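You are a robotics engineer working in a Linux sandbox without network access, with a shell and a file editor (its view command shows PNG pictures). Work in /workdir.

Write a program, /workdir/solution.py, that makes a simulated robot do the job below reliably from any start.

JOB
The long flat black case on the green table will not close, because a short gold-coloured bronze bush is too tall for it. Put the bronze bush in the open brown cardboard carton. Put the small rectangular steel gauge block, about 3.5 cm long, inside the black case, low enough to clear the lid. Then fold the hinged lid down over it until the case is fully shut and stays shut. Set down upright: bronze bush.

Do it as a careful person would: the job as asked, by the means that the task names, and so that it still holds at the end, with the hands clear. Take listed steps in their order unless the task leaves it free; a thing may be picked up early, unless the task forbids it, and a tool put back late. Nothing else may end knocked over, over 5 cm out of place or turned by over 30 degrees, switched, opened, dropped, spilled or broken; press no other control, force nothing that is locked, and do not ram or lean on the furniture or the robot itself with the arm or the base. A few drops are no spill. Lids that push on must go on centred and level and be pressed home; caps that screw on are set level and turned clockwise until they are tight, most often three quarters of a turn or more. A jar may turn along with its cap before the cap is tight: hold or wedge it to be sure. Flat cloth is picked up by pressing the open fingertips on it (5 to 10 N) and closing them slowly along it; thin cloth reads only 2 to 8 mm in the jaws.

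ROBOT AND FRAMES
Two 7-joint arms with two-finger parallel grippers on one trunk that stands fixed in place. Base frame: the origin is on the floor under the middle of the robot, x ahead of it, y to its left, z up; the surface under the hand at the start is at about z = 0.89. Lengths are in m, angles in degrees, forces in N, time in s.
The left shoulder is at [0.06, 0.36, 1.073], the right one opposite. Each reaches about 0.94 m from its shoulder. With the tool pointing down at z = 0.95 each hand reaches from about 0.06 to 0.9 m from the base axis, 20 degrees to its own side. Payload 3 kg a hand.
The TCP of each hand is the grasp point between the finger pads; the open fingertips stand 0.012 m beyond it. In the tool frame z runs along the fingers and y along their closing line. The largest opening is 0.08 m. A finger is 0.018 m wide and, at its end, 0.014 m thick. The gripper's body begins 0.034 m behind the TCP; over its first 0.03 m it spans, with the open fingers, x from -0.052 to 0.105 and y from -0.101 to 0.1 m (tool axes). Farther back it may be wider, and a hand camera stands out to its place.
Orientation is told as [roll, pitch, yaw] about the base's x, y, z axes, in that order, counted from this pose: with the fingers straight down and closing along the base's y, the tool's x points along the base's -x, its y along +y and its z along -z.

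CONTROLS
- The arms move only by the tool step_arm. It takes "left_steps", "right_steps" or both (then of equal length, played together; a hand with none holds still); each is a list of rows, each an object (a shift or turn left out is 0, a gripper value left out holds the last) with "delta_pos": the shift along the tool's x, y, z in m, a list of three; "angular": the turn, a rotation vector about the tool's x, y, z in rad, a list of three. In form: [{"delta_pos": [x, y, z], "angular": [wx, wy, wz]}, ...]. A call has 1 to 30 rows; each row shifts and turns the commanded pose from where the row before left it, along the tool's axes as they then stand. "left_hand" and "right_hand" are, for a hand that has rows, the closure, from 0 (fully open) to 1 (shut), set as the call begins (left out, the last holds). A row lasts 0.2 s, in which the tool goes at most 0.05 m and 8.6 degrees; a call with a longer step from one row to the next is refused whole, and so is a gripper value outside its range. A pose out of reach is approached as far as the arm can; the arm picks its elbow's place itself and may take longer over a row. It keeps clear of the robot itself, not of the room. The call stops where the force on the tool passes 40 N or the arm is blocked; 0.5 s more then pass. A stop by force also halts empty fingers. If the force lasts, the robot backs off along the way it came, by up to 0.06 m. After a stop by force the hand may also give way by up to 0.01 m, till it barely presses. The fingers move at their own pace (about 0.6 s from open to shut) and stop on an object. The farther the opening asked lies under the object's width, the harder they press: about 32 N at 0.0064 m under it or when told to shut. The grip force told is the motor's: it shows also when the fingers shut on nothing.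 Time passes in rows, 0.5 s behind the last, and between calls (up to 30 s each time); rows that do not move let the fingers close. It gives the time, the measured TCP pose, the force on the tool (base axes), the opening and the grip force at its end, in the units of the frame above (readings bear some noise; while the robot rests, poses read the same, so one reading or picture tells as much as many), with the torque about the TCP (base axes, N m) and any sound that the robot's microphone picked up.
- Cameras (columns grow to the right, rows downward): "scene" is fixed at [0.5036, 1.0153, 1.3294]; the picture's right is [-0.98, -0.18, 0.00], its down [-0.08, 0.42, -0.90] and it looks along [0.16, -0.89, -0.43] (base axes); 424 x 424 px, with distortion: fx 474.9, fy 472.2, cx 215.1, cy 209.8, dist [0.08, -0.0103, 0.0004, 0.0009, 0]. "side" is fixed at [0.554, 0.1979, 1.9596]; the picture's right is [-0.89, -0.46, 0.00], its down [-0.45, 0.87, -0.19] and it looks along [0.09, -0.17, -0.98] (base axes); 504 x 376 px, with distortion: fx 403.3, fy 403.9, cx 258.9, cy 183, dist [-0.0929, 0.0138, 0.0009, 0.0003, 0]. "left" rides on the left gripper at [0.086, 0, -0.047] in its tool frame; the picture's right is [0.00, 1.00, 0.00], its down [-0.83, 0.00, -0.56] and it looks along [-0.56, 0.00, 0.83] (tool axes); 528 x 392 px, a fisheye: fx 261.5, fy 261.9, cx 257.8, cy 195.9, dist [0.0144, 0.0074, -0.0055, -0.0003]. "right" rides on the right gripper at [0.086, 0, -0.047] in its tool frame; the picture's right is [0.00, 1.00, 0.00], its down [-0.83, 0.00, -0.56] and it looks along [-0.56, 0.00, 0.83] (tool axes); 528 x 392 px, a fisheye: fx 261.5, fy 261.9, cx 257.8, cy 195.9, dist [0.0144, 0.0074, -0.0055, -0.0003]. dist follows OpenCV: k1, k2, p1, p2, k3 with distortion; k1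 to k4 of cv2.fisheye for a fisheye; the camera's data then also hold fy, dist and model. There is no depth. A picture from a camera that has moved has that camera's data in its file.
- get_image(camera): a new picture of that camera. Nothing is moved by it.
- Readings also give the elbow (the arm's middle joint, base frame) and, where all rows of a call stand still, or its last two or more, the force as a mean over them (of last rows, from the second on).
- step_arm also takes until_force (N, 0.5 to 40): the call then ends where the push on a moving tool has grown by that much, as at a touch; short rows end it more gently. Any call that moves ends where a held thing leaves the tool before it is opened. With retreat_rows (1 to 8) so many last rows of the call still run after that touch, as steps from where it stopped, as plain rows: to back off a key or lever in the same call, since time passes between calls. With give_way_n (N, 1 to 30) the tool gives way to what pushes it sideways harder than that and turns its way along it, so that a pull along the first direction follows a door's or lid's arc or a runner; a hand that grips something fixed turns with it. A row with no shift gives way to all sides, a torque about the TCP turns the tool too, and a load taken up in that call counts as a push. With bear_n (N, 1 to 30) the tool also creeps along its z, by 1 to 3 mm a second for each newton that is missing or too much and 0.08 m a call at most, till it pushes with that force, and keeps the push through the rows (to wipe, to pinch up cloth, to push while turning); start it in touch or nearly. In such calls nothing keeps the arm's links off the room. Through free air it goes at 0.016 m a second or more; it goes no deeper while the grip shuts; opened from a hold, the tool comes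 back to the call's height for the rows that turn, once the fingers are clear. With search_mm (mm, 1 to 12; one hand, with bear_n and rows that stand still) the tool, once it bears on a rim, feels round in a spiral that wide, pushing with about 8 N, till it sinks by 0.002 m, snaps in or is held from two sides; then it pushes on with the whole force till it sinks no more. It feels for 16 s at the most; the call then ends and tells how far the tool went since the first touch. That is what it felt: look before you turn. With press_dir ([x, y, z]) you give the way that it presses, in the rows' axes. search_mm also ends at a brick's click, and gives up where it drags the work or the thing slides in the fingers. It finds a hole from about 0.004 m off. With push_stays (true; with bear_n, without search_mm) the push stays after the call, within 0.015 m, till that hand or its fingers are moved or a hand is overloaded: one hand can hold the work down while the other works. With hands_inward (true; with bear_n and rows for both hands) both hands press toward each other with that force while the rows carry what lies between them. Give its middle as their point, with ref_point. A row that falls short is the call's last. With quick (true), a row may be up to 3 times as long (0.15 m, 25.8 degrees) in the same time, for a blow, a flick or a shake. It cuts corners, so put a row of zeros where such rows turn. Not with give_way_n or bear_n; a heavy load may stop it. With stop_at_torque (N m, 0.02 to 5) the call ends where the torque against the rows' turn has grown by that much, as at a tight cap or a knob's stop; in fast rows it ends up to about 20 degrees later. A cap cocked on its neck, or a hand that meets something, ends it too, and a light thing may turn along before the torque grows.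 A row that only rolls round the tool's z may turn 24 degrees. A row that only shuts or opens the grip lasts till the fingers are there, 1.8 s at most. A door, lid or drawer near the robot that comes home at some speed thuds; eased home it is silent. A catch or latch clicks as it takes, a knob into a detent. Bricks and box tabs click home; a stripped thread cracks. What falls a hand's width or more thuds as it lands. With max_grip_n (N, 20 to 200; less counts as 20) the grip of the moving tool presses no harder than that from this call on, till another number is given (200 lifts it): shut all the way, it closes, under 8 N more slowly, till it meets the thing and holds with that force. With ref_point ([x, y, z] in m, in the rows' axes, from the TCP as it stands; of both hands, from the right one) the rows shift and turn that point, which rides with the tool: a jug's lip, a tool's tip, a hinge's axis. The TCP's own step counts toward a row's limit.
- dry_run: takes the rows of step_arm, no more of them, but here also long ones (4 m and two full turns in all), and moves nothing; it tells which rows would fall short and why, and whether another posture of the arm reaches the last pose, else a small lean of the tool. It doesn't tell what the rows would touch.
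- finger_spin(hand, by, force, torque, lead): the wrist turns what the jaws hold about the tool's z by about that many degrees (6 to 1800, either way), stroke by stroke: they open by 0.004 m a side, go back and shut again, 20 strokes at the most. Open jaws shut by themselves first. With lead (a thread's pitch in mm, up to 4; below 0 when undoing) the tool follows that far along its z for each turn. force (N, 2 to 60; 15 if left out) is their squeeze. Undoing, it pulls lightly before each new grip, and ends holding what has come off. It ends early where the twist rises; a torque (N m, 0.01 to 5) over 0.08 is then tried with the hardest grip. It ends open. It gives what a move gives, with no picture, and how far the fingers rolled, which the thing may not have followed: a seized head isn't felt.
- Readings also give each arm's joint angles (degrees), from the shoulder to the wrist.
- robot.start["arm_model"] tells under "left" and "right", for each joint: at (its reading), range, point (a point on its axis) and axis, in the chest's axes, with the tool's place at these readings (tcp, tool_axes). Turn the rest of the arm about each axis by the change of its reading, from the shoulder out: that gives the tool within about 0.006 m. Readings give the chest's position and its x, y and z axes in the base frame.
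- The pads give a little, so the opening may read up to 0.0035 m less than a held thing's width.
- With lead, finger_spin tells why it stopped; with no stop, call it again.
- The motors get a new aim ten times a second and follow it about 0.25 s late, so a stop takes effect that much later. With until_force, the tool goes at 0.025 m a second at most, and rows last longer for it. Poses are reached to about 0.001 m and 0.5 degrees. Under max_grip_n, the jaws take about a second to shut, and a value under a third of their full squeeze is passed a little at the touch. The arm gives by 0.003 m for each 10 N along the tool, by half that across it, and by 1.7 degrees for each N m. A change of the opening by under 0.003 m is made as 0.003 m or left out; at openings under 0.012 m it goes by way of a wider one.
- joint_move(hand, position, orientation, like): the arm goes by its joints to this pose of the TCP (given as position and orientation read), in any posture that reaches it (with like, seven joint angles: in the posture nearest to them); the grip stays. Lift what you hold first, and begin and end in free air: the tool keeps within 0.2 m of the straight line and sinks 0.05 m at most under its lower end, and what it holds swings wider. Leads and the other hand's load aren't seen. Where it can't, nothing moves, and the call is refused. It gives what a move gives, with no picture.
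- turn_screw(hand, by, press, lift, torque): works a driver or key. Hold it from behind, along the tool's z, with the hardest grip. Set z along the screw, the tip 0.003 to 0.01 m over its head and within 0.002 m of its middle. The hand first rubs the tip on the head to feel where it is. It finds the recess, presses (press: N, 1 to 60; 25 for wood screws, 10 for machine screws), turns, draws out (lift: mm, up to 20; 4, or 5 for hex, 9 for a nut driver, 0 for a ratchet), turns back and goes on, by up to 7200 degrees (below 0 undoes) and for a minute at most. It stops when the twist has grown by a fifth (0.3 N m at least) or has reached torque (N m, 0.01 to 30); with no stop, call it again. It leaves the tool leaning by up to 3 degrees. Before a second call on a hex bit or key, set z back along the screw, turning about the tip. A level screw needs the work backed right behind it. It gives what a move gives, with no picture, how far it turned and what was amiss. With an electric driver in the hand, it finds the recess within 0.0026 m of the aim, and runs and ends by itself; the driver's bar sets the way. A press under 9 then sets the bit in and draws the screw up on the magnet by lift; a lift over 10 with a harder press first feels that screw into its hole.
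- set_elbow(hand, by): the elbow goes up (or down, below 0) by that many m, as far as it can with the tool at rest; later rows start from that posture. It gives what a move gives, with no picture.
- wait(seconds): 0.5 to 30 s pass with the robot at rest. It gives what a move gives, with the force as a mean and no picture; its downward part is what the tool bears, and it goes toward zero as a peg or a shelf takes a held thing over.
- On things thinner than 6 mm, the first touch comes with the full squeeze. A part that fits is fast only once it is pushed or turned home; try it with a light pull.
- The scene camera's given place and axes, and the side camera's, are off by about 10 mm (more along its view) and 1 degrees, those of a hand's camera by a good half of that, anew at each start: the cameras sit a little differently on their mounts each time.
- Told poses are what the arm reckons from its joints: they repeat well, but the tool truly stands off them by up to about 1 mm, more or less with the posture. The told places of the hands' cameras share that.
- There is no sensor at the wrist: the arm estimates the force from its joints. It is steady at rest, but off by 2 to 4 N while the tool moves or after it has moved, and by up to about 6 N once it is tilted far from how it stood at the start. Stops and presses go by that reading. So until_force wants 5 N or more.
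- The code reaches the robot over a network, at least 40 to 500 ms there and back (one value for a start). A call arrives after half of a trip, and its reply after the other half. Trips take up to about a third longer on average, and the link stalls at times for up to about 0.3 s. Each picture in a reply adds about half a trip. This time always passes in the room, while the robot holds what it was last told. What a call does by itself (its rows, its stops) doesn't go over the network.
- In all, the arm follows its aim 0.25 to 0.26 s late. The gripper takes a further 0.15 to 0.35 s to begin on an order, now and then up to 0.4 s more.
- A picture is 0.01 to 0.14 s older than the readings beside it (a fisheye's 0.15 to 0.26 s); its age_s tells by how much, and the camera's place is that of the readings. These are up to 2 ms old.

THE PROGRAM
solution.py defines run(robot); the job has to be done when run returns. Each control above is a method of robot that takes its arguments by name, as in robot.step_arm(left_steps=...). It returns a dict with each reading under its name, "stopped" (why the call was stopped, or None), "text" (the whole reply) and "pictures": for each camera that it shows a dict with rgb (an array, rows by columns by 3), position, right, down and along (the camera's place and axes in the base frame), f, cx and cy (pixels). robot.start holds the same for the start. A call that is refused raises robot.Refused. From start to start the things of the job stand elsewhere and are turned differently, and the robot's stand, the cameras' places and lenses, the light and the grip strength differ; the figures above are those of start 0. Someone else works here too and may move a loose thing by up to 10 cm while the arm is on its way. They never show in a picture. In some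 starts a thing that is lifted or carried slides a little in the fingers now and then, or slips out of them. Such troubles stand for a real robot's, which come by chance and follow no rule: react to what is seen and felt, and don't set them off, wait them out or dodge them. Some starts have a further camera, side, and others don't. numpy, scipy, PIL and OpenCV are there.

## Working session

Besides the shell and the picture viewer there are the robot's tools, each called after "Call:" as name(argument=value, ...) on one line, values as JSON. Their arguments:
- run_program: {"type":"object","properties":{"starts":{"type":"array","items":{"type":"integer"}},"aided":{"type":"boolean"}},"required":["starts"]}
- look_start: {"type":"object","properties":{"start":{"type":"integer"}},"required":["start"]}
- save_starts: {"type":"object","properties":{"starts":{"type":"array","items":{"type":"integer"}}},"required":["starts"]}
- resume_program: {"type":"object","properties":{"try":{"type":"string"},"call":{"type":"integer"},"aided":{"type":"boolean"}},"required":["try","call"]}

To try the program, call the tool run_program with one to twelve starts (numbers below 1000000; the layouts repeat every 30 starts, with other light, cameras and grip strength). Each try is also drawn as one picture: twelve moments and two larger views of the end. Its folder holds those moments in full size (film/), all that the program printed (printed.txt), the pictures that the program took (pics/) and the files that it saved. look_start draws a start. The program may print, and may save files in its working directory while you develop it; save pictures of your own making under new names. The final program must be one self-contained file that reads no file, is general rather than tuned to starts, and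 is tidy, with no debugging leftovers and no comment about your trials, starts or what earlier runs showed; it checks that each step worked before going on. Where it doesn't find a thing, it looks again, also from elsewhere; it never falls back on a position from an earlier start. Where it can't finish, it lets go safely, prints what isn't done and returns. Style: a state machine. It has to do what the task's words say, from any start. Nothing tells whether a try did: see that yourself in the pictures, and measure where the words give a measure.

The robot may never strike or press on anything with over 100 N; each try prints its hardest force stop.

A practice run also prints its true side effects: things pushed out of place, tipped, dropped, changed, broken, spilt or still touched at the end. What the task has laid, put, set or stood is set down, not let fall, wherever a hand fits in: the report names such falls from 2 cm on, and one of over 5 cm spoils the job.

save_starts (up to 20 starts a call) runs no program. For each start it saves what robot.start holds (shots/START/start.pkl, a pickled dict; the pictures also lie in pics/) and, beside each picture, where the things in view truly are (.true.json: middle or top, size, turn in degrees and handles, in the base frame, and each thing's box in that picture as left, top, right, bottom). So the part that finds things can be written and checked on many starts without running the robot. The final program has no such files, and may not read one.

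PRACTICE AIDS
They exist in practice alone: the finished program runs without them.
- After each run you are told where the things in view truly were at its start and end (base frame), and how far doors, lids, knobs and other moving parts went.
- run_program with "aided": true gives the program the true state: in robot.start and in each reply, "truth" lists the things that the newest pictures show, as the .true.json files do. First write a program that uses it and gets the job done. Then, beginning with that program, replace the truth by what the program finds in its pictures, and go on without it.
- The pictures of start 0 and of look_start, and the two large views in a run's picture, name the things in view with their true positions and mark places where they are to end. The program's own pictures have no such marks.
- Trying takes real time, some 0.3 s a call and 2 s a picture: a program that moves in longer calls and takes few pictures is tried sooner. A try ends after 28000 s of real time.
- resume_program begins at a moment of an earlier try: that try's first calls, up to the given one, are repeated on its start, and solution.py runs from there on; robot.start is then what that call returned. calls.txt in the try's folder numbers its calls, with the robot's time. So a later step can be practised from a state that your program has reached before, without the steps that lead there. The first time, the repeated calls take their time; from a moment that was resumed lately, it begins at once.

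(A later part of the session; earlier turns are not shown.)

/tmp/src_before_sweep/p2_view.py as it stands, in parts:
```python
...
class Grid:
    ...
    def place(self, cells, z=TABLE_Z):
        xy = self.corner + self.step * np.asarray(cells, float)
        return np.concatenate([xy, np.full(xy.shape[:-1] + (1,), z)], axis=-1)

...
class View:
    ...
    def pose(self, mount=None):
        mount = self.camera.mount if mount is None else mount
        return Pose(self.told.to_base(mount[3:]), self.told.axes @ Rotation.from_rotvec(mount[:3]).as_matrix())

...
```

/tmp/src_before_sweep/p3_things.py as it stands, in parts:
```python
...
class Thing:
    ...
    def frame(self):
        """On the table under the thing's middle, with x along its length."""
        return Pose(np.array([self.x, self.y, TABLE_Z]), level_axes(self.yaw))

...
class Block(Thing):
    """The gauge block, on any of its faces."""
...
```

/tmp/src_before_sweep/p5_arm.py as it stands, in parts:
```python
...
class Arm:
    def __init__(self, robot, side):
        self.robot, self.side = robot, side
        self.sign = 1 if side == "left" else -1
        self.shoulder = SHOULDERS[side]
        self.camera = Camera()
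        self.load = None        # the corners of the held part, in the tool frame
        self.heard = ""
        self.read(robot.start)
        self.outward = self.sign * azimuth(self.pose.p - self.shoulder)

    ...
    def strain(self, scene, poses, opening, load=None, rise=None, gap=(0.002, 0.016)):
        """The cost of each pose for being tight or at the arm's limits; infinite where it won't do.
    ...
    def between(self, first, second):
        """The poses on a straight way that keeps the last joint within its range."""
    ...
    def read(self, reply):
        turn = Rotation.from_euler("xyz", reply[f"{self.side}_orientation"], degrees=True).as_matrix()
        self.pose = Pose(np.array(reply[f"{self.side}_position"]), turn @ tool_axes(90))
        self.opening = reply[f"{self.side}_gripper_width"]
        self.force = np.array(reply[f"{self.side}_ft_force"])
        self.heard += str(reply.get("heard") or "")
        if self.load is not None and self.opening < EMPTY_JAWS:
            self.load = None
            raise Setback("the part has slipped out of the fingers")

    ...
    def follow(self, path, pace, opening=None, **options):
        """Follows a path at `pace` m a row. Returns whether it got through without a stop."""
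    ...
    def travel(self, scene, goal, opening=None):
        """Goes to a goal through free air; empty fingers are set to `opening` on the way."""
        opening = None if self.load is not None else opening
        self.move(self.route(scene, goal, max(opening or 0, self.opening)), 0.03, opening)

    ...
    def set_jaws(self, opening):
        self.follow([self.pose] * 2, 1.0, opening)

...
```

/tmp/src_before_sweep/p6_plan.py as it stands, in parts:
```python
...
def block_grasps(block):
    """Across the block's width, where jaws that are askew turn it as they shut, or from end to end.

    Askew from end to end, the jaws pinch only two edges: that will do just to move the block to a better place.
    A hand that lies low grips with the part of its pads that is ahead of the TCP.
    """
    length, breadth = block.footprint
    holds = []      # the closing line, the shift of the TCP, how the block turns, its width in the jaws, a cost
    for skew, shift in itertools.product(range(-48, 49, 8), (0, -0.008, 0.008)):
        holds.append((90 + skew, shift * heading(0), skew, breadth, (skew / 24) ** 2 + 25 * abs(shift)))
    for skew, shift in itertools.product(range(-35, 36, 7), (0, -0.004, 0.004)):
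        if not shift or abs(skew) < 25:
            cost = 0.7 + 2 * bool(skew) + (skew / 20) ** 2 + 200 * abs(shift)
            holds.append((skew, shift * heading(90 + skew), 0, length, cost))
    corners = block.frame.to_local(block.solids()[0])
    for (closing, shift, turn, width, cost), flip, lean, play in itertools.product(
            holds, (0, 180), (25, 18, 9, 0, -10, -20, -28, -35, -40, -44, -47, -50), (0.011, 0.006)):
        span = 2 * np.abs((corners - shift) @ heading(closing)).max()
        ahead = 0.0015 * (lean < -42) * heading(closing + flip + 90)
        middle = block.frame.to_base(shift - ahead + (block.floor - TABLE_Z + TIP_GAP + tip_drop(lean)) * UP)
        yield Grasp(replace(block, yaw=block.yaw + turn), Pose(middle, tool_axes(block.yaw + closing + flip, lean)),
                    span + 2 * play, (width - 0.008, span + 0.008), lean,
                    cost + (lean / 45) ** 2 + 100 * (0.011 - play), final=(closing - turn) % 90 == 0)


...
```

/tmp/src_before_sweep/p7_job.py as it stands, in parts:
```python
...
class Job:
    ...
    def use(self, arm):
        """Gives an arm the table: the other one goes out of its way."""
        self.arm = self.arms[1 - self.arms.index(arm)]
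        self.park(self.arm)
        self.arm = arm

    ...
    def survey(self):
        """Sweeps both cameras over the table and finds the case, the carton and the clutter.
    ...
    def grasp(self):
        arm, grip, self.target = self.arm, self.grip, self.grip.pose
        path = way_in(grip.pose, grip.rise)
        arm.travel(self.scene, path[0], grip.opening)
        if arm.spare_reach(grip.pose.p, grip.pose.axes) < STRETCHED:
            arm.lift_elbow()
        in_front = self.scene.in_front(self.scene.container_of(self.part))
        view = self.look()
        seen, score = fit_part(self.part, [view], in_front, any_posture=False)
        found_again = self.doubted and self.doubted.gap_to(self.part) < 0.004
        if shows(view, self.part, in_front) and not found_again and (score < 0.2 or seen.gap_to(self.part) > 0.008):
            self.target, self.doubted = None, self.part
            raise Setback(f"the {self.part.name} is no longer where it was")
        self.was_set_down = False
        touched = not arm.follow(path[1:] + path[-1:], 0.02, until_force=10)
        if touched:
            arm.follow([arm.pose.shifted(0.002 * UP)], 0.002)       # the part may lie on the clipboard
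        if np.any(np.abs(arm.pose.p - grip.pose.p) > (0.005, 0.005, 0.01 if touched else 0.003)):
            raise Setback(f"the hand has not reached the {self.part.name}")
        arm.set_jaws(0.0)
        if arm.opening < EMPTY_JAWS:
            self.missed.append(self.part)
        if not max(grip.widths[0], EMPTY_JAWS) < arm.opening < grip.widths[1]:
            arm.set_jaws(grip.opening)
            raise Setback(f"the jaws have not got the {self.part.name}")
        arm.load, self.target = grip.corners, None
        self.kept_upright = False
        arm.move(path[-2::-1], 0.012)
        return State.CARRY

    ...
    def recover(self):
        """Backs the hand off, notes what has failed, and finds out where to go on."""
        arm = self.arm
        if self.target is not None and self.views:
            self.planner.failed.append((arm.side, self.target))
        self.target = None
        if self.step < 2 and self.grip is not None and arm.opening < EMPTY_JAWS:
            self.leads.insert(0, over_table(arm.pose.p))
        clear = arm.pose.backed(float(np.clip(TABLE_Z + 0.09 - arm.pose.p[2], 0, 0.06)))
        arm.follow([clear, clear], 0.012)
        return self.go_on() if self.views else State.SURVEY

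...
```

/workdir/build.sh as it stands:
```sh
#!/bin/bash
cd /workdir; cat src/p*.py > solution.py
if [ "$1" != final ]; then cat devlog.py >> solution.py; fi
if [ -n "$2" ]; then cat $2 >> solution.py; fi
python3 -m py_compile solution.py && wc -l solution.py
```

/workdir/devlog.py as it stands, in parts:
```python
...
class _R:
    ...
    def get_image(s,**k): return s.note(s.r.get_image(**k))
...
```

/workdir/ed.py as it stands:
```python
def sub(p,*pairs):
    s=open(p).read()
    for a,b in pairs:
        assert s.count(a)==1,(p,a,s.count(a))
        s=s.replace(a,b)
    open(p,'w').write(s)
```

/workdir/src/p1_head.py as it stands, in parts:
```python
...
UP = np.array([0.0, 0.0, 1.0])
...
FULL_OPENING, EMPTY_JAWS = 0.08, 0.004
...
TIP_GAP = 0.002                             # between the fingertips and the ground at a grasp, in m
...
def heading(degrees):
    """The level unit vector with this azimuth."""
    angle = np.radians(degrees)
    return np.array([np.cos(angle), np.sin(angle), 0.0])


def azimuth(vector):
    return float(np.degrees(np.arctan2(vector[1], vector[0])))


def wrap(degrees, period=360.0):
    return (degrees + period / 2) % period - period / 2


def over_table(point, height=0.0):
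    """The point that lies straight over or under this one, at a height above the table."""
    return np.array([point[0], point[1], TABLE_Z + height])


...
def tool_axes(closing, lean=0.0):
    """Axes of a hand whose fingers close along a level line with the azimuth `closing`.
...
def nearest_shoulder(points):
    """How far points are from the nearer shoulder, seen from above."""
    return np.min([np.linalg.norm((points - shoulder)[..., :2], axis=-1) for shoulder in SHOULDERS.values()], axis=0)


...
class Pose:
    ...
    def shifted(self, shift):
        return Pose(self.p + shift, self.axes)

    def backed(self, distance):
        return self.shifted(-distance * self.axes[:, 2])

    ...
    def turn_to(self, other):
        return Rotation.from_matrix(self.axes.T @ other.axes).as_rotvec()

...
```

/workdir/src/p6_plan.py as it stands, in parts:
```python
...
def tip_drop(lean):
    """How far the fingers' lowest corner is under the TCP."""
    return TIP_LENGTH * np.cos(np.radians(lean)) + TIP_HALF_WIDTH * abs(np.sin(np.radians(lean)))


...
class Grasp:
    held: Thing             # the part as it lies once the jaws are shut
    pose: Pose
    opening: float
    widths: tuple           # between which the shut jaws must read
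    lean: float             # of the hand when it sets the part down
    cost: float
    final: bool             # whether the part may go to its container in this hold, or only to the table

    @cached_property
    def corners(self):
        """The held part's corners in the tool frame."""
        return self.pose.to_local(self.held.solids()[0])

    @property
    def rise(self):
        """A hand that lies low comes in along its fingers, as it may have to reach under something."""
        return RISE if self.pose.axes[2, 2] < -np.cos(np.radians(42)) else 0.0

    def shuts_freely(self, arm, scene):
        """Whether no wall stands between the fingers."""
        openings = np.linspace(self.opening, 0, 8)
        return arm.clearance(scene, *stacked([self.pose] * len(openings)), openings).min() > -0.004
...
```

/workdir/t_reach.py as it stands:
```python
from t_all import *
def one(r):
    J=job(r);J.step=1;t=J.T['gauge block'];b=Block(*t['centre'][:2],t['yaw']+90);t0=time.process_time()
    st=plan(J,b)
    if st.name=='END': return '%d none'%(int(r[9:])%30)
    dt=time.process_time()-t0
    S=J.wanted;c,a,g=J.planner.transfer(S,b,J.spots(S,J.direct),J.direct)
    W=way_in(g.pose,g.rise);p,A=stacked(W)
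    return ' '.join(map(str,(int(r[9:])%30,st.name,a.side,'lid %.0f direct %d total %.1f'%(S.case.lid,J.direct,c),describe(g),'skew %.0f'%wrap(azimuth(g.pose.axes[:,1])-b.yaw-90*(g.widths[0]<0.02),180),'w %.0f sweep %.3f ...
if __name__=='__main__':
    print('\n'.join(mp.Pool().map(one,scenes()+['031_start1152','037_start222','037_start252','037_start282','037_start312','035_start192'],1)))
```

```bash
cd /workdir && cat > exp9.py <<'EOF'

def run(robot):
    J=Job(robot);J.survey();a=J.arms[1];J.use(a);S=J.scene
    rng=np.random.default_rng(0);home=np.array([0.79,0.10,0.89]);YAW=100
    def blk():
        for cam in ('left','scene','right'):
            t=[t for t in robot.get_image(camera=cam)['truth'] if t['name']=='gauge block']
            if t:
                t=t[0];c=t.get('now',t['centre']);return Block(c[0],c[1],t['yaw']+90,height=0.014 if c[2]>0.8955 else 0.009)
    def reset(b,yaw):
        opts=[]
        for f,f2,l,off in itertools.product((0,180),(0,180),(0,18,-20,-35),(0,90)):
            z=TIP_GAP+tip_drop(l);op=0.035 if off else 0.057
            P=[Pose(over_table(b.frame.p,z),tool_axes(b.yaw+off+f,l)),Pose(over_table(home,z+0.0003),tool_axes(yaw+off+f2,l))]
            opts.append((a.strain(S,P,op).sum()+np.linalg.norm(P[0].turn_to(P[1]))+(not off),P,op))
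        c,(p,q),op=min(opts,key=lambda o:o[0])
        if not np.isfinite(c): return False
        a.travel(S,p.backed(0.04),op);a.follow([p,p],0.02);a.set_jaws(0.0)
        a.follow([p.backed(0.04)]+a.between(p.backed(0.04),q.backed(0.04))+[q.backed(0.003),q,q],0.02);a.set_jaws(op);a.follow([q.backed(0.05)],0.03)
        return True
    C=[(21,2.5,0),(21,2.5,12),(25,2.5,0),(25,2.5,12),(28,2.5,0),(21,4,0),(21,6.5,0)];R={}
    b=blk();there=False
    for k in range(112):
      try:
        c=C[k%7];skew,ahead,aside=c
        if b is None: break
        if abs(wrap(b.yaw-YAW,180))>9 or np.linalg.norm(b.frame.p-home)>0.035:
            if there: a.follow([a.pose.backed(0.055)],0.02)
            there=False
            if not reset(b,YAW): print('lost',b);break
            b=blk()
            if abs(wrap(b.yaw-YAW,180))>9: continue
        head=wrap(b.yaw-90-skew,180);op=0.058 if not aside else 0.074;aside*=1
        g=Pose(over_table(b.frame.p,TIP_GAP+tip_drop(-47))-(ahead+rng.uniform(-1,1))/1e3*heading(head)+(aside+rng.uniform(-1,1))/1e3*heading(head+90),tool_axes(head-90,-47))
        if there: a.follow([a.pose]*2,1.0,0.08);a.follow([g,g],0.01);a.set_jaws(op)
        else: a.travel(S,g.backed(0.055),op);a.follow([g,g],0.02)
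        there=True;a.set_jaws(0.0);w=a.opening
        if aside and w>0.03: a.follow([g.shifted(0.002*UP),g.shifted(0.002*UP-aside/1e3*heading(head+90)),g.shifted(-aside/1e3*heading(head+90))]+[g.shifted(-aside/1e3*heading(head+90))],0.01)
        a.set_jaws(0.058)
        n=blk()
        R.setdefault(c,[]).append('.' if w>0.03 and b.height>0.01 else ' %.0f/%+.0f%s '%(w*1e3,(n.frame.p-b.frame.p)@heading(head)*1e3,'f' if b.height<0.01 else '') if n else 'gone')
        b=n
      except Setback as e:
        there=False;a.follow([a.pose.backed(0.03)],0.02);b=blk()
    for key in R: print(key,''.join(R[key]))
EOF
./build.sh final exp9.py
```

```text
2030 solution.py
```

Call:
run_program(starts=[80,110,59], aided=true)

```text
start 80: the program ran to its end; ended at 1501 s after 886 calls; force stops 5, the hardest at 40 N; side effects: none; picture: runs/043_start80/film.png
truly, at the start (base frame, m): bronze bush middle [0.659, -0.065, 0.906], turned 90.0 degrees; parts carton top [0.6, 0.42, 0.893], turned -49.0 degrees; gauge block middle [0.822, 0.111, 0.897], turned 39.0 degrees; gauge case top [0.659, -0.065, 0.894], turned 93.0 degrees; gauge case lid middle [0.664, -0.134, 0.955], turned to 105.0 degrees (shut 0.0, open 105.0); red clipboard clip middle [0.573, -0.182, 0.901], turned to -0.0 degrees (shut 0.0, open 28.0); red clipboard middle [0.559, -0.313, 0.896], turned 84.0 degrees; job list sheet middle [0.559, -0.325, 0.893], its own corners [[0.441, -0.45, 0.893], [0.65, -0.47, 0.893], [0.677, -0.201, 0.893], [0.468, -0.181, 0.893]], 100% lying open; black gauge case middle [0.659, -0.065, 0.899], turned 93.0 degrees; open parts carton middle [0.6, 0.42, 0.92], turned -49.0 degrees; marker pen middle [0.531, 0.492, 0.902], turned -26.0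 degrees; stores slip middle [0.859, -0.098, 0.89], its own corners [[0.912, -0.146, 0.89], [0.896, -0.037, 0.89], [0.807, -0.05, 0.89], [0.823, -0.159, 0.89]], 100% lying open
truly, at the end (base frame, m): bronze bush middle [0.659, -0.065, 0.906], turned 90.0 degrees; parts carton top [0.605, 0.429, 0.893], turned -46.0 degrees; gauge block middle [0.787, 0.115, 0.897], turned 8.0 degrees; gauge case top [0.659, -0.065, 0.894], turned 93.0 degrees; gauge case lid middle [0.664, -0.134, 0.955], turned to 105.0 degrees (shut 0.0, open 105.0); black gauge case middle [0.659, -0.065, 0.899], turned 93.0 degrees; stores slip middle [0.859, -0.098, 0.89], its own corners [[0.912, -0.146, 0.89], [0.896, -0.037, 0.89], [0.807, -0.05, 0.89], [0.823, -0.159, 0.89]], 100% lying open; drawing sheet middle [1.085, 0.12, 0.975], its own corners [[1.198, 0.255, 0.966], [0.982, 0.262, 0.962], [0.972, -0.016, 0.976], [1.188, -0.023, 0.977]], 100% lying open; open parts carton middle [0.605, 0.429, 0.92], turned -46.0 degrees; red clipboard clip middle [0.573, -0.182, 0.901], turned to -0.0 degrees (shut 0.0, open 28.0); water bottle middle [1.051, -0.121, 0.991], turned 90.0 degrees; chrome wrench middle [1.099, 0.307, 0.959], turned -180.0 degrees; foam tray insert middle [1.17, 0.108, 0.965], turned 89.0 degrees; chrome wrench middle [1.099, 0.346, 0.959], turned 180.0 degrees; lid middle [1.051, -0.121, 1.09], turned 90.0 degrees; chrome wrench middle [1.099, 0.385, 0.959], turned 180.0 degrees
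truly, parts that move: gauge case lid turns from 0 (shut) to 105 (open) degrees: 105 at the start, 105 to 105 on the way, 105 at the end; red clipboard clip turns from 0 (shut) to 28 (open) degrees: -0 at the start, -0 to -0 on the way, -0 at the end
(21, 2.5, 12) .... 36/+1f  36/+0f .......
(25, 2.5, 0) ... 13/+12f .......
(25, 2.5, 12) ... 13/+6f ..... 8/+16 .
(28, 2.5, 0) ... 35/-0f . 8/+21 .. 8/+21 ..
(21, 4, 0) ... 36/-0f  36/-0f ...... 8/+25 
(21, 6.5, 0) ...........
(21, 2.5, 0) ... 36/-0f  36/-1f  36/-0f  36/-0f .......

start 110: the program ran to its end; ended at 1229 s after 837 calls; force stops 0; side effects: none; picture: runs/043_start110/film.png
truly, at the start (base frame, m): bronze bush middle [0.659, -0.065, 0.906], turned 90.0 degrees; parts carton top [0.6, 0.42, 0.893], turned -49.0 degrees; gauge block middle [0.822, 0.111, 0.897], turned 39.0 degrees; gauge case top [0.659, -0.065, 0.894], turned 93.0 degrees; gauge case lid middle [0.664, -0.134, 0.955], turned to 105.0 degrees (shut 0.0, open 105.0); job list sheet middle [0.559, -0.325, 0.893], its own corners [[0.441, -0.449, 0.893], [0.65, -0.47, 0.893], [0.677, -0.201, 0.893], [0.468, -0.181, 0.893]], 100% lying open; red clipboard middle [0.559, -0.312, 0.896], turned 84.0 degrees; red clipboard clip middle [0.573, -0.182, 0.901], turned to -0.0 degrees (shut 0.0, open 28.0); open parts carton middle [0.6, 0.42, 0.92], turned -49.0 degrees; black gauge case middle [0.659, -0.065, 0.899], turned 93.0 degrees; packing list sheet middle [0.861, -0.341, 0.89], its own corners [[0.943, -0.185, 0.89], [0.73, -0.223, 0.891], [0.778, -0.497, 0.89], [0.991, -0.46, 0.89]], 100% lying open; marker pen middle [0.53, 0.492, 0.902], turned -26.0 degrees; stores slip middle [0.859, -0.098, 0.89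], its own corners [[0.912, -0.146, 0.89], [0.896, -0.037, 0.89], [0.807, -0.049, 0.89], [0.823, -0.158, 0.89]], 100% lying open
truly, at the end (base frame, m): bronze bush middle [0.659, -0.065, 0.906], turned 90.0 degrees; parts carton top [0.601, 0.422, 0.893], turned -48.0 degrees; gauge block middle [0.79, 0.097, 0.897], turned 10.0 degrees; gauge case top [0.659, -0.065, 0.894], turned 93.0 degrees; gauge case lid middle [0.664, -0.134, 0.955], turned to 105.0 degrees (shut 0.0, open 105.0); black gauge case middle [0.659, -0.065, 0.899], turned 93.0 degrees; stores slip middle [0.859, -0.098, 0.89], its own corners [[0.912, -0.146, 0.89], [0.896, -0.037, 0.89], [0.807, -0.049, 0.89], [0.823, -0.158, 0.89]], 100% lying open; drawing sheet middle [1.085, 0.12, 0.975], its own corners [[1.198, 0.255, 0.966], [0.982, 0.262, 0.962], [0.972, -0.015, 0.976], [1.188, -0.023, 0.977]], 100% lying open; red clipboard clip middle [0.573, -0.182, 0.901], turned to -0.0 degrees (shut 0.0, open 28.0); water bottle middle [1.051, -0.12, 0.991], turned 90.0 degrees; open parts carton middle [0.601, 0.422, 0.92], turned -48.0 degrees; chrome wrench middle [1.099, 0.307, 0.959], turned -180.0 degrees; foam tray insert middle [1.17, 0.108, 0.965], turned 89.0 degrees; lid middle [1.051, -0.12, 1.09], turned 90.0 degrees; chrome wrench middle [1.099, 0.346, 0.959], turned -180.0 degrees; chrome wrench middle [1.099, 0.385, 0.959], turned -180.0 degrees
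truly, parts that move: gauge case lid turns from 0 (shut) to 105 (open) degrees: 105 at the start, 105 to 105 on the way, 105 at the end; red clipboard clip turns from 0 (shut) to 28 (open) degrees: -0 at the start, -0 to -0 on the way, -0 at the end
(21, 2.5, 0) ................
(21, 2.5, 12) ............ 0/+32 ..
(25, 2.5, 0) ................
(25, 2.5, 12) ...... 8/+12 .... 8/+15 ....
(28, 2.5, 0)  8/+25  8/+21 .............
(21, 4, 0) ................
(21, 6.5, 0) ......... 0/+28 ......

start 59: the program ran to its end; ended at 1191 s after 809 calls; force stops 0; side effects: parts carton was pushed out of place; picture: runs/043_start59/film.png
truly, at the start (base frame, m): bronze bush middle [0.659, -0.065, 0.906], turned 90.0 degrees; parts carton top [0.56, 0.383, 0.893], turned 90.0 degrees; gauge block middle [0.76, 0.067, 0.897], turned 3.0 degrees; gauge case top [0.659, -0.065, 0.894], turned 93.0 degrees; gauge case lid middle [0.664, -0.134, 0.955], turned to 105.0 degrees (shut 0.0, open 105.0); marker pen middle [0.565, 0.283, 0.902], turned 113.0 degrees; job list sheet middle [0.559, -0.325, 0.893], its own corners [[0.441, -0.45, 0.893], [0.65, -0.47, 0.893], [0.677, -0.201, 0.893], [0.468, -0.181, 0.893]], 100% lying open; red clipboard middle [0.559, -0.313, 0.896], turned 84.0 degrees; open parts carton middle [0.56, 0.383, 0.92], turned 90.0 degrees; red clipboard clip middle [0.573, -0.182, 0.901], turned to -0.0 degrees (shut 0.0, open 28.0); black gauge case middle [0.659, -0.065, 0.899], turned 93.0 degrees; packing list sheet middle [0.86, -0.342, 0.89], its own corners [[0.943, -0.185, 0.89], [0.73, -0.223, 0.891], [0.778, -0.498, 0.89], [0.991, -0.46, 0.89]], 100% lying open
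truly, at the end (base frame, m): bronze bush middle [0.659, -0.065, 0.906], turned 90.0 degrees; parts carton top [0.65, 0.417, 0.893], turned 81.0 degrees; gauge block middle [0.79, 0.103, 0.897], turned 11.0 degrees; gauge case top [0.659, -0.065, 0.894], turned 93.0 degrees; gauge case lid middle [0.664, -0.134, 0.955], turned to 105.0 degrees (shut 0.0, open 105.0); black gauge case middle [0.659, -0.065, 0.899], turned 93.0 degrees; stores slip middle [0.859, -0.098, 0.89], its own corners [[0.912, -0.146, 0.89], [0.896, -0.037, 0.89], [0.807, -0.05, 0.89], [0.823, -0.159, 0.89]], 100% lying open; marker pen middle [0.632, 0.314, 0.903], turned 110.0 degrees; drawing sheet middle [1.085, 0.12, 0.975], its own corners [[1.198, 0.255, 0.966], [0.982, 0.262, 0.962], [0.972, -0.016, 0.976], [1.188, -0.023, 0.977]], 100% lying open; open parts carton middle [0.65, 0.417, 0.92], turned 81.0 degrees; water bottle middle [1.051, -0.121, 0.991], turned 90.0 degrees; red clipboard clip middle [0.573, -0.182, 0.901], turned to -0.0 degrees (shut 0.0, open 28.0); chrome wrench middle [1.099, 0.307, 0.959], turned -180.0 degrees; foam tray insert middle [1.17, 0.108, 0.965], turned 89.0 degrees; lid middle [1.051, -0.121, 1.09], turned 90.0 degrees; chrome wrench middle [1.099, 0.346, 0.959], turned 180.0 degrees
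truly, parts that move: gauge case lid turns from 0 (shut) to 105 (open) degrees: 105 at the start, 105 to 105 on the way, 105 at the end; red clipboard clip turns from 0 (shut) to 28 (open) degrees: -0 at the start, -0 to -0 on the way, -0 at the end
(21, 2.5, 0)  0/+12 .... 0/+0  0/+0 . 0/+0  0/+0  0/+0  0/+0  0/+0  0/+0  0/+0 .
(21, 2.5, 12) ..... 0/+0  0/+0 . 0/+0  0/+0  0/+0  0/+0  0/+0  0/+0  0/-10 .
(25, 2.5, 0) . 8/+18 ... 0/+0  0/+0 . 0/+0  0/+0  0/+0  0/+0  0/+0  0/+0  0/-12 .
(25, 2.5, 12) ... 8/+11  0/+0 . 8/+10  0/+0  0/+0  0/+0  0/+0  0/+0  0/+0 . 8/+15 
(28, 2.5, 0)  8/+19 . 8/+9  0/+0  0/+0  8/+22  0/+0  0/+0  0/+0  0/+0  0/+0  0/+0  0/+0  8/+20  8/-26 
(21, 6.5, 0) .... 0/+0  0/+0  0/+0  0/+0  0/+0  0/+0  0/+0  0/+0  0/+0  0/+0 ..
(21, 4, 0) ... 0/+0  0/+0  0/+0  0/+0  0/+0  0/+0  0/+0  0/+0  0/+0  0/+0 ..
```

```bash
cd /workdir && cp /tmp/src_before_sweep/p*.py src/ && python3 - <<'EOF'
from ed import sub
sub('src/p6_plan.py',
("""    final: bool             # whether the part may go to its container in this hold, or only to the table

""","""    final: bool             # whether the part may go to its container in this hold, or only to the table
    stop: float = 0.0       # the opening to which the jaws are driven

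    @property
    def empty_below(self):
        return self.stop + EMPTY_JAWS

"""),
("""    Askew from end to end, the jaws pinch only two edges: that will do just to move the block to a better place.
""","""    Askew from end to end, the jaws pinch only two edges: that will do just to move the block to a better place.
    They are then not driven shut, so that a block that gives way merely turns and is not shot out of them.
"""),
("""        yield Grasp(replace(block, yaw=block.yaw + turn), Pose(middle, tool_axes(block.yaw + closing + flip, lean)),
                    span + 2 * play, (width - 0.008, span + 0.008), lean,
                    cost + (lean / 45) ** 2 + 100 * (0.011 - play), final=(closing - turn) % 90 == 0)
""","""        square = (closing - turn) % 90 == 0
        yield Grasp(replace(block, yaw=block.yaw + turn), Pose(middle, tool_axes(block.yaw + closing + flip, lean)),
                    span + 2 * play, (width - 0.008, span + 0.008), lean,
                    cost + (lean / 45) ** 2 + 100 * (0.011 - play), final=square, stop=0 if square else width - 0.008)
"""))
sub('src/p7_job.py',
("""        arm.set_jaws(0.0)
        if arm.opening < EMPTY_JAWS:
            self.missed.append(self.part)
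        if not max(grip.widths[0], EMPTY_JAWS) < arm.opening < grip.widths[1]:
""","""        arm.set_jaws(grip.stop)
        if arm.opening < grip.empty_below:
            self.missed.append(self.part)
        if not max(grip.widths[0], grip.empty_below) < arm.opening < grip.widths[1]:
"""),
("        arm.load, self.target = grip.corners, None\n","        arm.load, arm.empty_below, self.target = grip.corners, grip.empty_below, None\n"),
("self.grip is not None and arm.opening < EMPTY_JAWS:","self.grip is not None and arm.opening < arm.empty_below:"))
sub('src/p5_arm.py',
("""        self.load = None        # the corners of the held part, in the tool frame
""","""        self.load = None                # the corners of the held part, in the tool frame
        self.empty_below = EMPTY_JAWS   # the opening under which it is gone
"""),
("if self.load is not None and self.opening < EMPTY_JAWS:","if self.load is not None and self.opening < self.empty_below:"))
EOF
cat > force_slip.py <<'EOF'

_bg=block_grasps
def block_grasps(block):
    first=not any(m for m in _J[0].missed if isinstance(m,Block)) and nearest_shoulder(block.frame.p)>0.915
    for g in _bg(block):
        skew=abs(wrap(azimuth(g.pose.axes[:,1])-block.yaw,180))
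        if first and g.stop and skew>22: yield replace(g,pose=g.pose.shifted(-0.004*heading(azimuth(g.pose.axes[:,2]))))
        elif not first: yield g
EOF
./build.sh dev force_slip.py; awk 'length>120' src/*.py
```

```text
2044 solution.py
```

Call:
run_program(starts=[222,252,282,192], aided=true)

```text
start 222: the program ran to its end; ended at 898 s after 279 calls; force stops 0; side effects: none; picture: runs/044_start222/film.png
truly, at the start (base frame, m): bronze bush middle [0.659, -0.015, 0.906], turned 90.0 degrees; parts carton top [0.573, 0.271, 0.893], turned 68.0 degrees; gauge block middle [0.924, 0.032, 0.897], turned -160.0 degrees; gauge case top [0.659, -0.015, 0.894], turned 93.0 degrees; gauge case lid middle [0.664, -0.084, 0.955], turned to 105.0 degrees (shut 0.0, open 105.0); job list sheet middle [0.559, -0.275, 0.893], its own corners [[0.441, -0.399, 0.893], [0.65, -0.42, 0.893], [0.677, -0.151, 0.893], [0.468, -0.131, 0.893]], 100% lying open; marker pen middle [0.541, 0.177, 0.902], turned 91.0 degrees; red clipboard middle [0.559, -0.262, 0.896], turned 84.0 degrees; open parts carton middle [0.573, 0.271, 0.92], turned 68.0 degrees; red clipboard clip middle [0.573, -0.132, 0.901], turned to -0.0 degrees (shut 0.0, open 28.0); black gauge case middle [0.659, -0.015, 0.899], turned 93.0 degrees
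truly, at the end (base frame, m): bronze bush middle [0.586, 0.311, 0.905], turned -10.0 degrees; parts carton top [0.573, 0.271, 0.893], turned 68.0 degrees; gauge block middle [0.948, 0.026, 0.897], turned -91.0 degrees; gauge case top [0.659, -0.015, 0.894], turned 93.0 degrees; gauge case lid middle [0.664, -0.084, 0.955], turned to 105.0 degrees (shut 0.0, open 105.0)
truly, parts that move: gauge case lid turns from 0 (shut) to 105 (open) degrees: 105 at the start, 105 to 105 on the way, 105 at the end; red clipboard clip turns from 0 (shut) to 28 (open) degrees: -0 at the start, -0 to -0 on the way, -0 at the end
grasp: the jaws have not got the gauge block
plan: no hand can take the gauge block
plan: no hand can take the gauge block
plan: no hand can take the gauge block
plan: no hand can take the gauge block
plan: no hand can take the gauge block
plan: no hand can take the gauge block
plan: no hand can take the gauge block
plan: no hand can take the gauge block
plan: no hand can take the gauge block
plan: no hand can take the gauge block
plan: no hand can take the gauge block
plan: no hand can take the gauge block
Not done: the gauge block is not in the case; the case is not shut.
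t 898.4 pictures 109 surveys 12

start 252: the program ran to its end; ended at 311 s after 104 calls; force stops 0; side effects: none; picture: runs/044_start252/film.png
truly, at the start (base frame, m): bronze bush middle [0.659, -0.015, 0.906], turned 90.0 degrees; parts carton top [0.573, 0.271, 0.893], turned 68.0 degrees; gauge block middle [0.924, 0.032, 0.897], turned -160.0 degrees; gauge case top [0.659, -0.015, 0.894], turned 93.0 degrees; gauge case lid middle [0.664, -0.084, 0.955], turned to 105.0 degrees (shut 0.0, open 105.0); red clipboard middle [0.559, -0.262, 0.896], turned 84.0 degrees; job list sheet middle [0.559, -0.275, 0.893], its own corners [[0.441, -0.399, 0.893], [0.65, -0.42, 0.893], [0.677, -0.151, 0.893], [0.468, -0.131, 0.893]], 100% lying open; marker pen middle [0.541, 0.177, 0.902], turned 91.0 degrees; red clipboard clip middle [0.573, -0.132, 0.901], turned to -0.0 degrees (shut 0.0, open 28.0); open parts carton middle [0.573, 0.271, 0.92], turned 68.0 degrees; black gauge case middle [0.659, -0.015, 0.899], turned 93.0 degrees; packing list sheet middle [0.861, -0.291, 0.89], its own corners [[0.943, -0.135, 0.89], [0.73, -0.173, 0.891], [0.778, -0.447, 0.89], [0.991, -0.41, 0.89]], 100% lying open; stores slip middle [0.859, -0.048, 0.89], its own corners [[0.912, -0.096, 0.89], [0.896, 0.013, 0.89], [0.807, 0.001, 0.89], [0.823, -0.108, 0.89]], 100% lying open
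truly, at the end (base frame, m): bronze bush middle [0.595, 0.286, 0.905], turned -2.0 degrees; parts carton top [0.573, 0.271, 0.893], turned 68.0 degrees; gauge block middle [0.658, -0.019, 0.898], turned 98.0 degrees; gauge case top [0.659, -0.015, 0.894], turned 93.0 degrees; gauge case lid middle [0.661, -0.015, 0.914], turned to -0.0 degrees (shut 0.0, open 105.0)
truly, parts that move: gauge case lid turns from 0 (shut) to 105 (open) degrees: 105 at the start, -0 to 105 on the way, -0 at the end; red clipboard clip turns from 0 (shut) to 28 (open) degrees: -0 at the start, -0 to -0 on the way, -0 at the end
grasp: the bronze bush is no longer where it was
carry: the part has slipped out of the fingers
set_down: the part has slipped out of the fingers
The job is done.
t 310.9 pictures 34 surveys 1

start 282: the program ran to its end; ended at 1143 s after 371 calls; force stops 0; side effects: none; picture: runs/044_start282/film.png
truly, at the start (base frame, m): bronze bush middle [0.659, -0.015, 0.906], turned 90.0 degrees; parts carton top [0.573, 0.271, 0.893], turned 68.0 degrees; gauge block middle [0.924, 0.032, 0.897], turned -160.0 degrees; gauge case top [0.659, -0.015, 0.894], turned 93.0 degrees; gauge case lid middle [0.664, -0.084, 0.955], turned to 105.0 degrees (shut 0.0, open 105.0); open parts carton middle [0.573, 0.271, 0.92], turned 68.0 degrees; red clipboard clip middle [0.573, -0.132, 0.901], turned to -0.0 degrees (shut 0.0, open 28.0); red clipboard middle [0.559, -0.263, 0.896], turned 84.0 degrees; job list sheet middle [0.559, -0.275, 0.893], its own corners [[0.441, -0.4, 0.893], [0.65, -0.42, 0.893], [0.677, -0.151, 0.893], [0.468, -0.131, 0.893]], 100% lying open; marker pen middle [0.541, 0.176, 0.902], turned 91.0 degrees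; black gauge case middle [0.659, -0.015, 0.899], turned 93.0 degrees; packing list sheet middle [0.86, -0.292, 0.89], its own corners [[0.943, -0.135, 0.89], [0.73, -0.173, 0.891], [0.778, -0.448, 0.89], [0.991, -0.41, 0.89]], 100% lying open; stores slip middle [0.859, -0.048, 0.89], its own corners [[0.912, -0.096, 0.89], [0.896, 0.013, 0.89], [0.807, 0.0, 0.89], [0.823, -0.109, 0.89]], 100% lying open
truly, at the end (base frame, m): bronze bush middle [0.588, 0.315, 0.905], turned 157.0 degrees; parts carton top [0.573, 0.271, 0.893], turned 68.0 degrees; gauge block middle [0.945, 0.032, 0.897], turned -109.0 degrees; gauge case top [0.659, -0.015, 0.894], turned 93.0 degrees; gauge case lid middle [0.664, -0.084, 0.955], turned to 105.0 degrees (shut 0.0, open 105.0)
truly, parts that move: gauge case lid turns from 0 (shut) to 105 (open) degrees: 105 at the start, 105 to 105 on the way, 105 at the end; red clipboard clip turns from 0 (shut) to 28 (open) degrees: -0 at the start, -0 to -0 on the way, -0 at the end
grasp: the jaws have not got the gauge block
plan: no hand can take the gauge block
plan: no hand can take the gauge block
plan: no hand can take the gauge block
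plan: no hand can take the gauge block
plan: no hand can take the gauge block
plan: no hand can take the gauge block
plan: no hand can take the gauge block
plan: no hand can take the gauge block
plan: no hand can take the gauge block
plan: no hand can take the gauge block
Not done: the gauge block is not in the case; the case is not shut.
t 1143.2 pictures 150 surveys 12

start 192: the program ran to its end; ended at 923 s after 285 calls; force stops 0; side effects: none; picture: runs/044_start192/film.png
truly, at the start (base frame, m): bronze bush middle [0.659, -0.015, 0.906], turned 90.0 degrees; parts carton top [0.573, 0.271, 0.893], turned 68.0 degrees; gauge block middle [0.924, 0.032, 0.897], turned -160.0 degrees; gauge case top [0.659, -0.015, 0.894], turned 93.0 degrees; gauge case lid middle [0.664, -0.084, 0.955], turned to 105.0 degrees (shut 0.0, open 105.0); red clipboard middle [0.559, -0.262, 0.896], turned 84.0 degrees; job list sheet middle [0.559, -0.275, 0.893], its own corners [[0.441, -0.399, 0.893], [0.65, -0.42, 0.893], [0.677, -0.151, 0.893], [0.468, -0.131, 0.893]], 100% lying open; red clipboard clip middle [0.573, -0.132, 0.901], turned to -0.0 degrees (shut 0.0, open 28.0); open parts carton middle [0.573, 0.271, 0.92], turned 68.0 degrees; marker pen middle [0.541, 0.177, 0.902], turned 91.0 degrees; black gauge case middle [0.659, -0.015, 0.899], turned 93.0 degrees; packing list sheet middle [0.861, -0.291, 0.89], its own corners [[0.943, -0.135, 0.89], [0.73, -0.173, 0.891], [0.778, -0.447, 0.89], [0.991, -0.41, 0.89]], 100% lying open; stores slip middle [0.859, -0.048, 0.89], its own corners [[0.912, -0.096, 0.89], [0.896, 0.013, 0.89], [0.807, 0.001, 0.89], [0.823, -0.108, 0.89]], 100% lying open
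truly, at the end (base frame, m): bronze bush middle [0.596, 0.285, 0.905], turned -16.0 degrees; parts carton top [0.573, 0.271, 0.893], turned 68.0 degrees; gauge block middle [0.937, 0.023, 0.897], turned -125.0 degrees; gauge case top [0.659, -0.015, 0.894], turned 93.0 degrees; gauge case lid middle [0.664, -0.084, 0.955], turned to 105.0 degrees (shut 0.0, open 105.0)
truly, parts that move: gauge case lid turns from 0 (shut) to 105 (open) degrees: 105 at the start, 105 to 105 on the way, 105 at the end; red clipboard clip turns from 0 (shut) to 28 (open) degrees: -0 at the start, -0 to -0 on the way, -0 at the end
grasp: the jaws have not got the bronze bush
grasp: the jaws have not got the gauge block
plan: no hand can take the gauge block
plan: no hand can take the gauge block
plan: no hand can take the gauge block
plan: no hand can take the gauge block
plan: no hand can take the gauge block
plan: no hand can take the gauge block
plan: no hand can take the gauge block
plan: no hand can take the gauge block
plan: no hand can take the gauge block
plan: no hand can take the gauge block
plan: no hand can take the gauge block
plan: no hand can take the gauge block
Not done: the gauge block is not in the case; the case is not shut.
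t 923.2 pictures 112 surveys 12
```

```bash
cd /workdir && cp /tmp/src_before_sweep/p*.py src/ && python3 - <<'EOF'
from ed import sub
sub('src/p6_plan.py',
("""    Askew from end to end, the jaws pinch only two edges: that will do just to move the block to a better place.
""","""    Askew from end to end, the jaws pinch only two edges, or the block gives way and they get it across its width
    after all. Both need the middle of the pads, and will do just to move the block to a better place.
"""),
("""itertools.product(range(-35, 36, 7), (0, -0.004, 0.004)):
        if not shift or abs(skew) < 25:""","""itertools.product(np.arange(-35, 36, 3.5), (0, -0.004, 0.004)):
        if not shift or abs(skew) < 15:"""),
("ahead = 0.0015 *","ahead = 0.003 *"),
("""        yield Grasp(replace(block, yaw=block.yaw + turn), Pose(middle, tool_axes(block.yaw + closing + flip, lean)),
                    span + 2 * play, (width - 0.008, span + 0.008), lean,
                    cost + (lean / 45) ** 2 + 100 * (0.011 - play), final=(closing - turn) % 90 == 0)
""","""        square = (closing - turn) % 90 == 0
        yield Grasp(replace(block, yaw=block.yaw + turn), Pose(middle, tool_axes(block.yaw + closing + flip, lean)),
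                    span + 2 * play, ((width if square else breadth) - 0.008, span + 0.008), lean,
                    cost + (lean / 45) ** 2 + 100 * (0.011 - play), final=square)
"""))
EOF
./build.sh; awk 'length>120' src/*.py; python3 t_reach.py | awk '$1==12||$1==3||$1==16||$1==18||$1==21||/direct 0/'
```

```text
2030 solution.py
3 GRASP left lid 105 direct 1 total 4.8 lean -44->-44 closing -63 z 0.907 open 0.057 cost 2.46 skew 0 w 35 sweep 0.000 spare 0.0221 gap 0.0058 2s
12 GRASP left lid 105 direct 0 total 17.5 lean -47->-47 closing -94 z 0.907 open 0.058 cost 5.29 skew 66 w 9 sweep 0.000 spare 0.0015 gap 0.0036 4s
16 GRASP right lid 105 direct 1 total 5.9 lean -44->-44 closing -25 z 0.907 open 0.062 cost 3.93 skew 40 w 9 sweep 0.000 spare 0.0307 gap 0.0116 2s
18 TURN_CARTON left lid 105 direct 1 total 5.1 lean -40->-40 closing -100 z 0.907 open 0.062 cost 3.77 skew 40 w 9 sweep 0.000 spare 0.0193 gap 0.0103 5s
21 GRASP left lid 105 direct 1 total 3.3 lean -35->-35 closing -93 z 0.907 open 0.057 cost 2.10 skew 0 w 35 sweep 0.000 spare 0.0379 gap 0.0091 0s
12 GRASP left lid 105 direct 0 total 17.7 lean -47->-47 closing -94 z 0.907 open 0.058 cost 5.29 skew 66 w 9 sweep 0.000 spare 0.0015 gap 0.0029 5s
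12 GRASP left lid 105 direct 0 total 17.0 lean -47->-47 closing -94 z 0.907 open 0.058 cost 5.29 skew 66 w 9 sweep 0.000 spare 0.0015 gap 0.0047 4s
12 GRASP left lid 105 direct 0 total 17.8 lean -47->-47 closing -94 z 0.907 open 0.058 cost 5.29 skew 66 w 9 sweep 0.000 spare 0.0015 gap 0.0027 4s
12 GRASP left lid 105 direct 0 total 18.0 lean -47->-47 closing -94 z 0.907 open 0.058 cost 5.29 skew 66 w 9 sweep 0.000 spare 0.0015 gap 0.0022 4s
12 GRASP left lid 105 direct 0 total 17.8 lean -47->-47 closing -94 z 0.907 open 0.058 cost 5.29 skew 66 w 9 sweep 0.000 spare 0.0015 gap 0.0027 4s
12 GRASP left lid 105 direct 0 total 17.3 lean -47->-47 closing -94 z 0.907 open 0.058 cost 5.29 skew 66 w 9 sweep 0.000 spare 0.0015 gap 0.0041 4s
```

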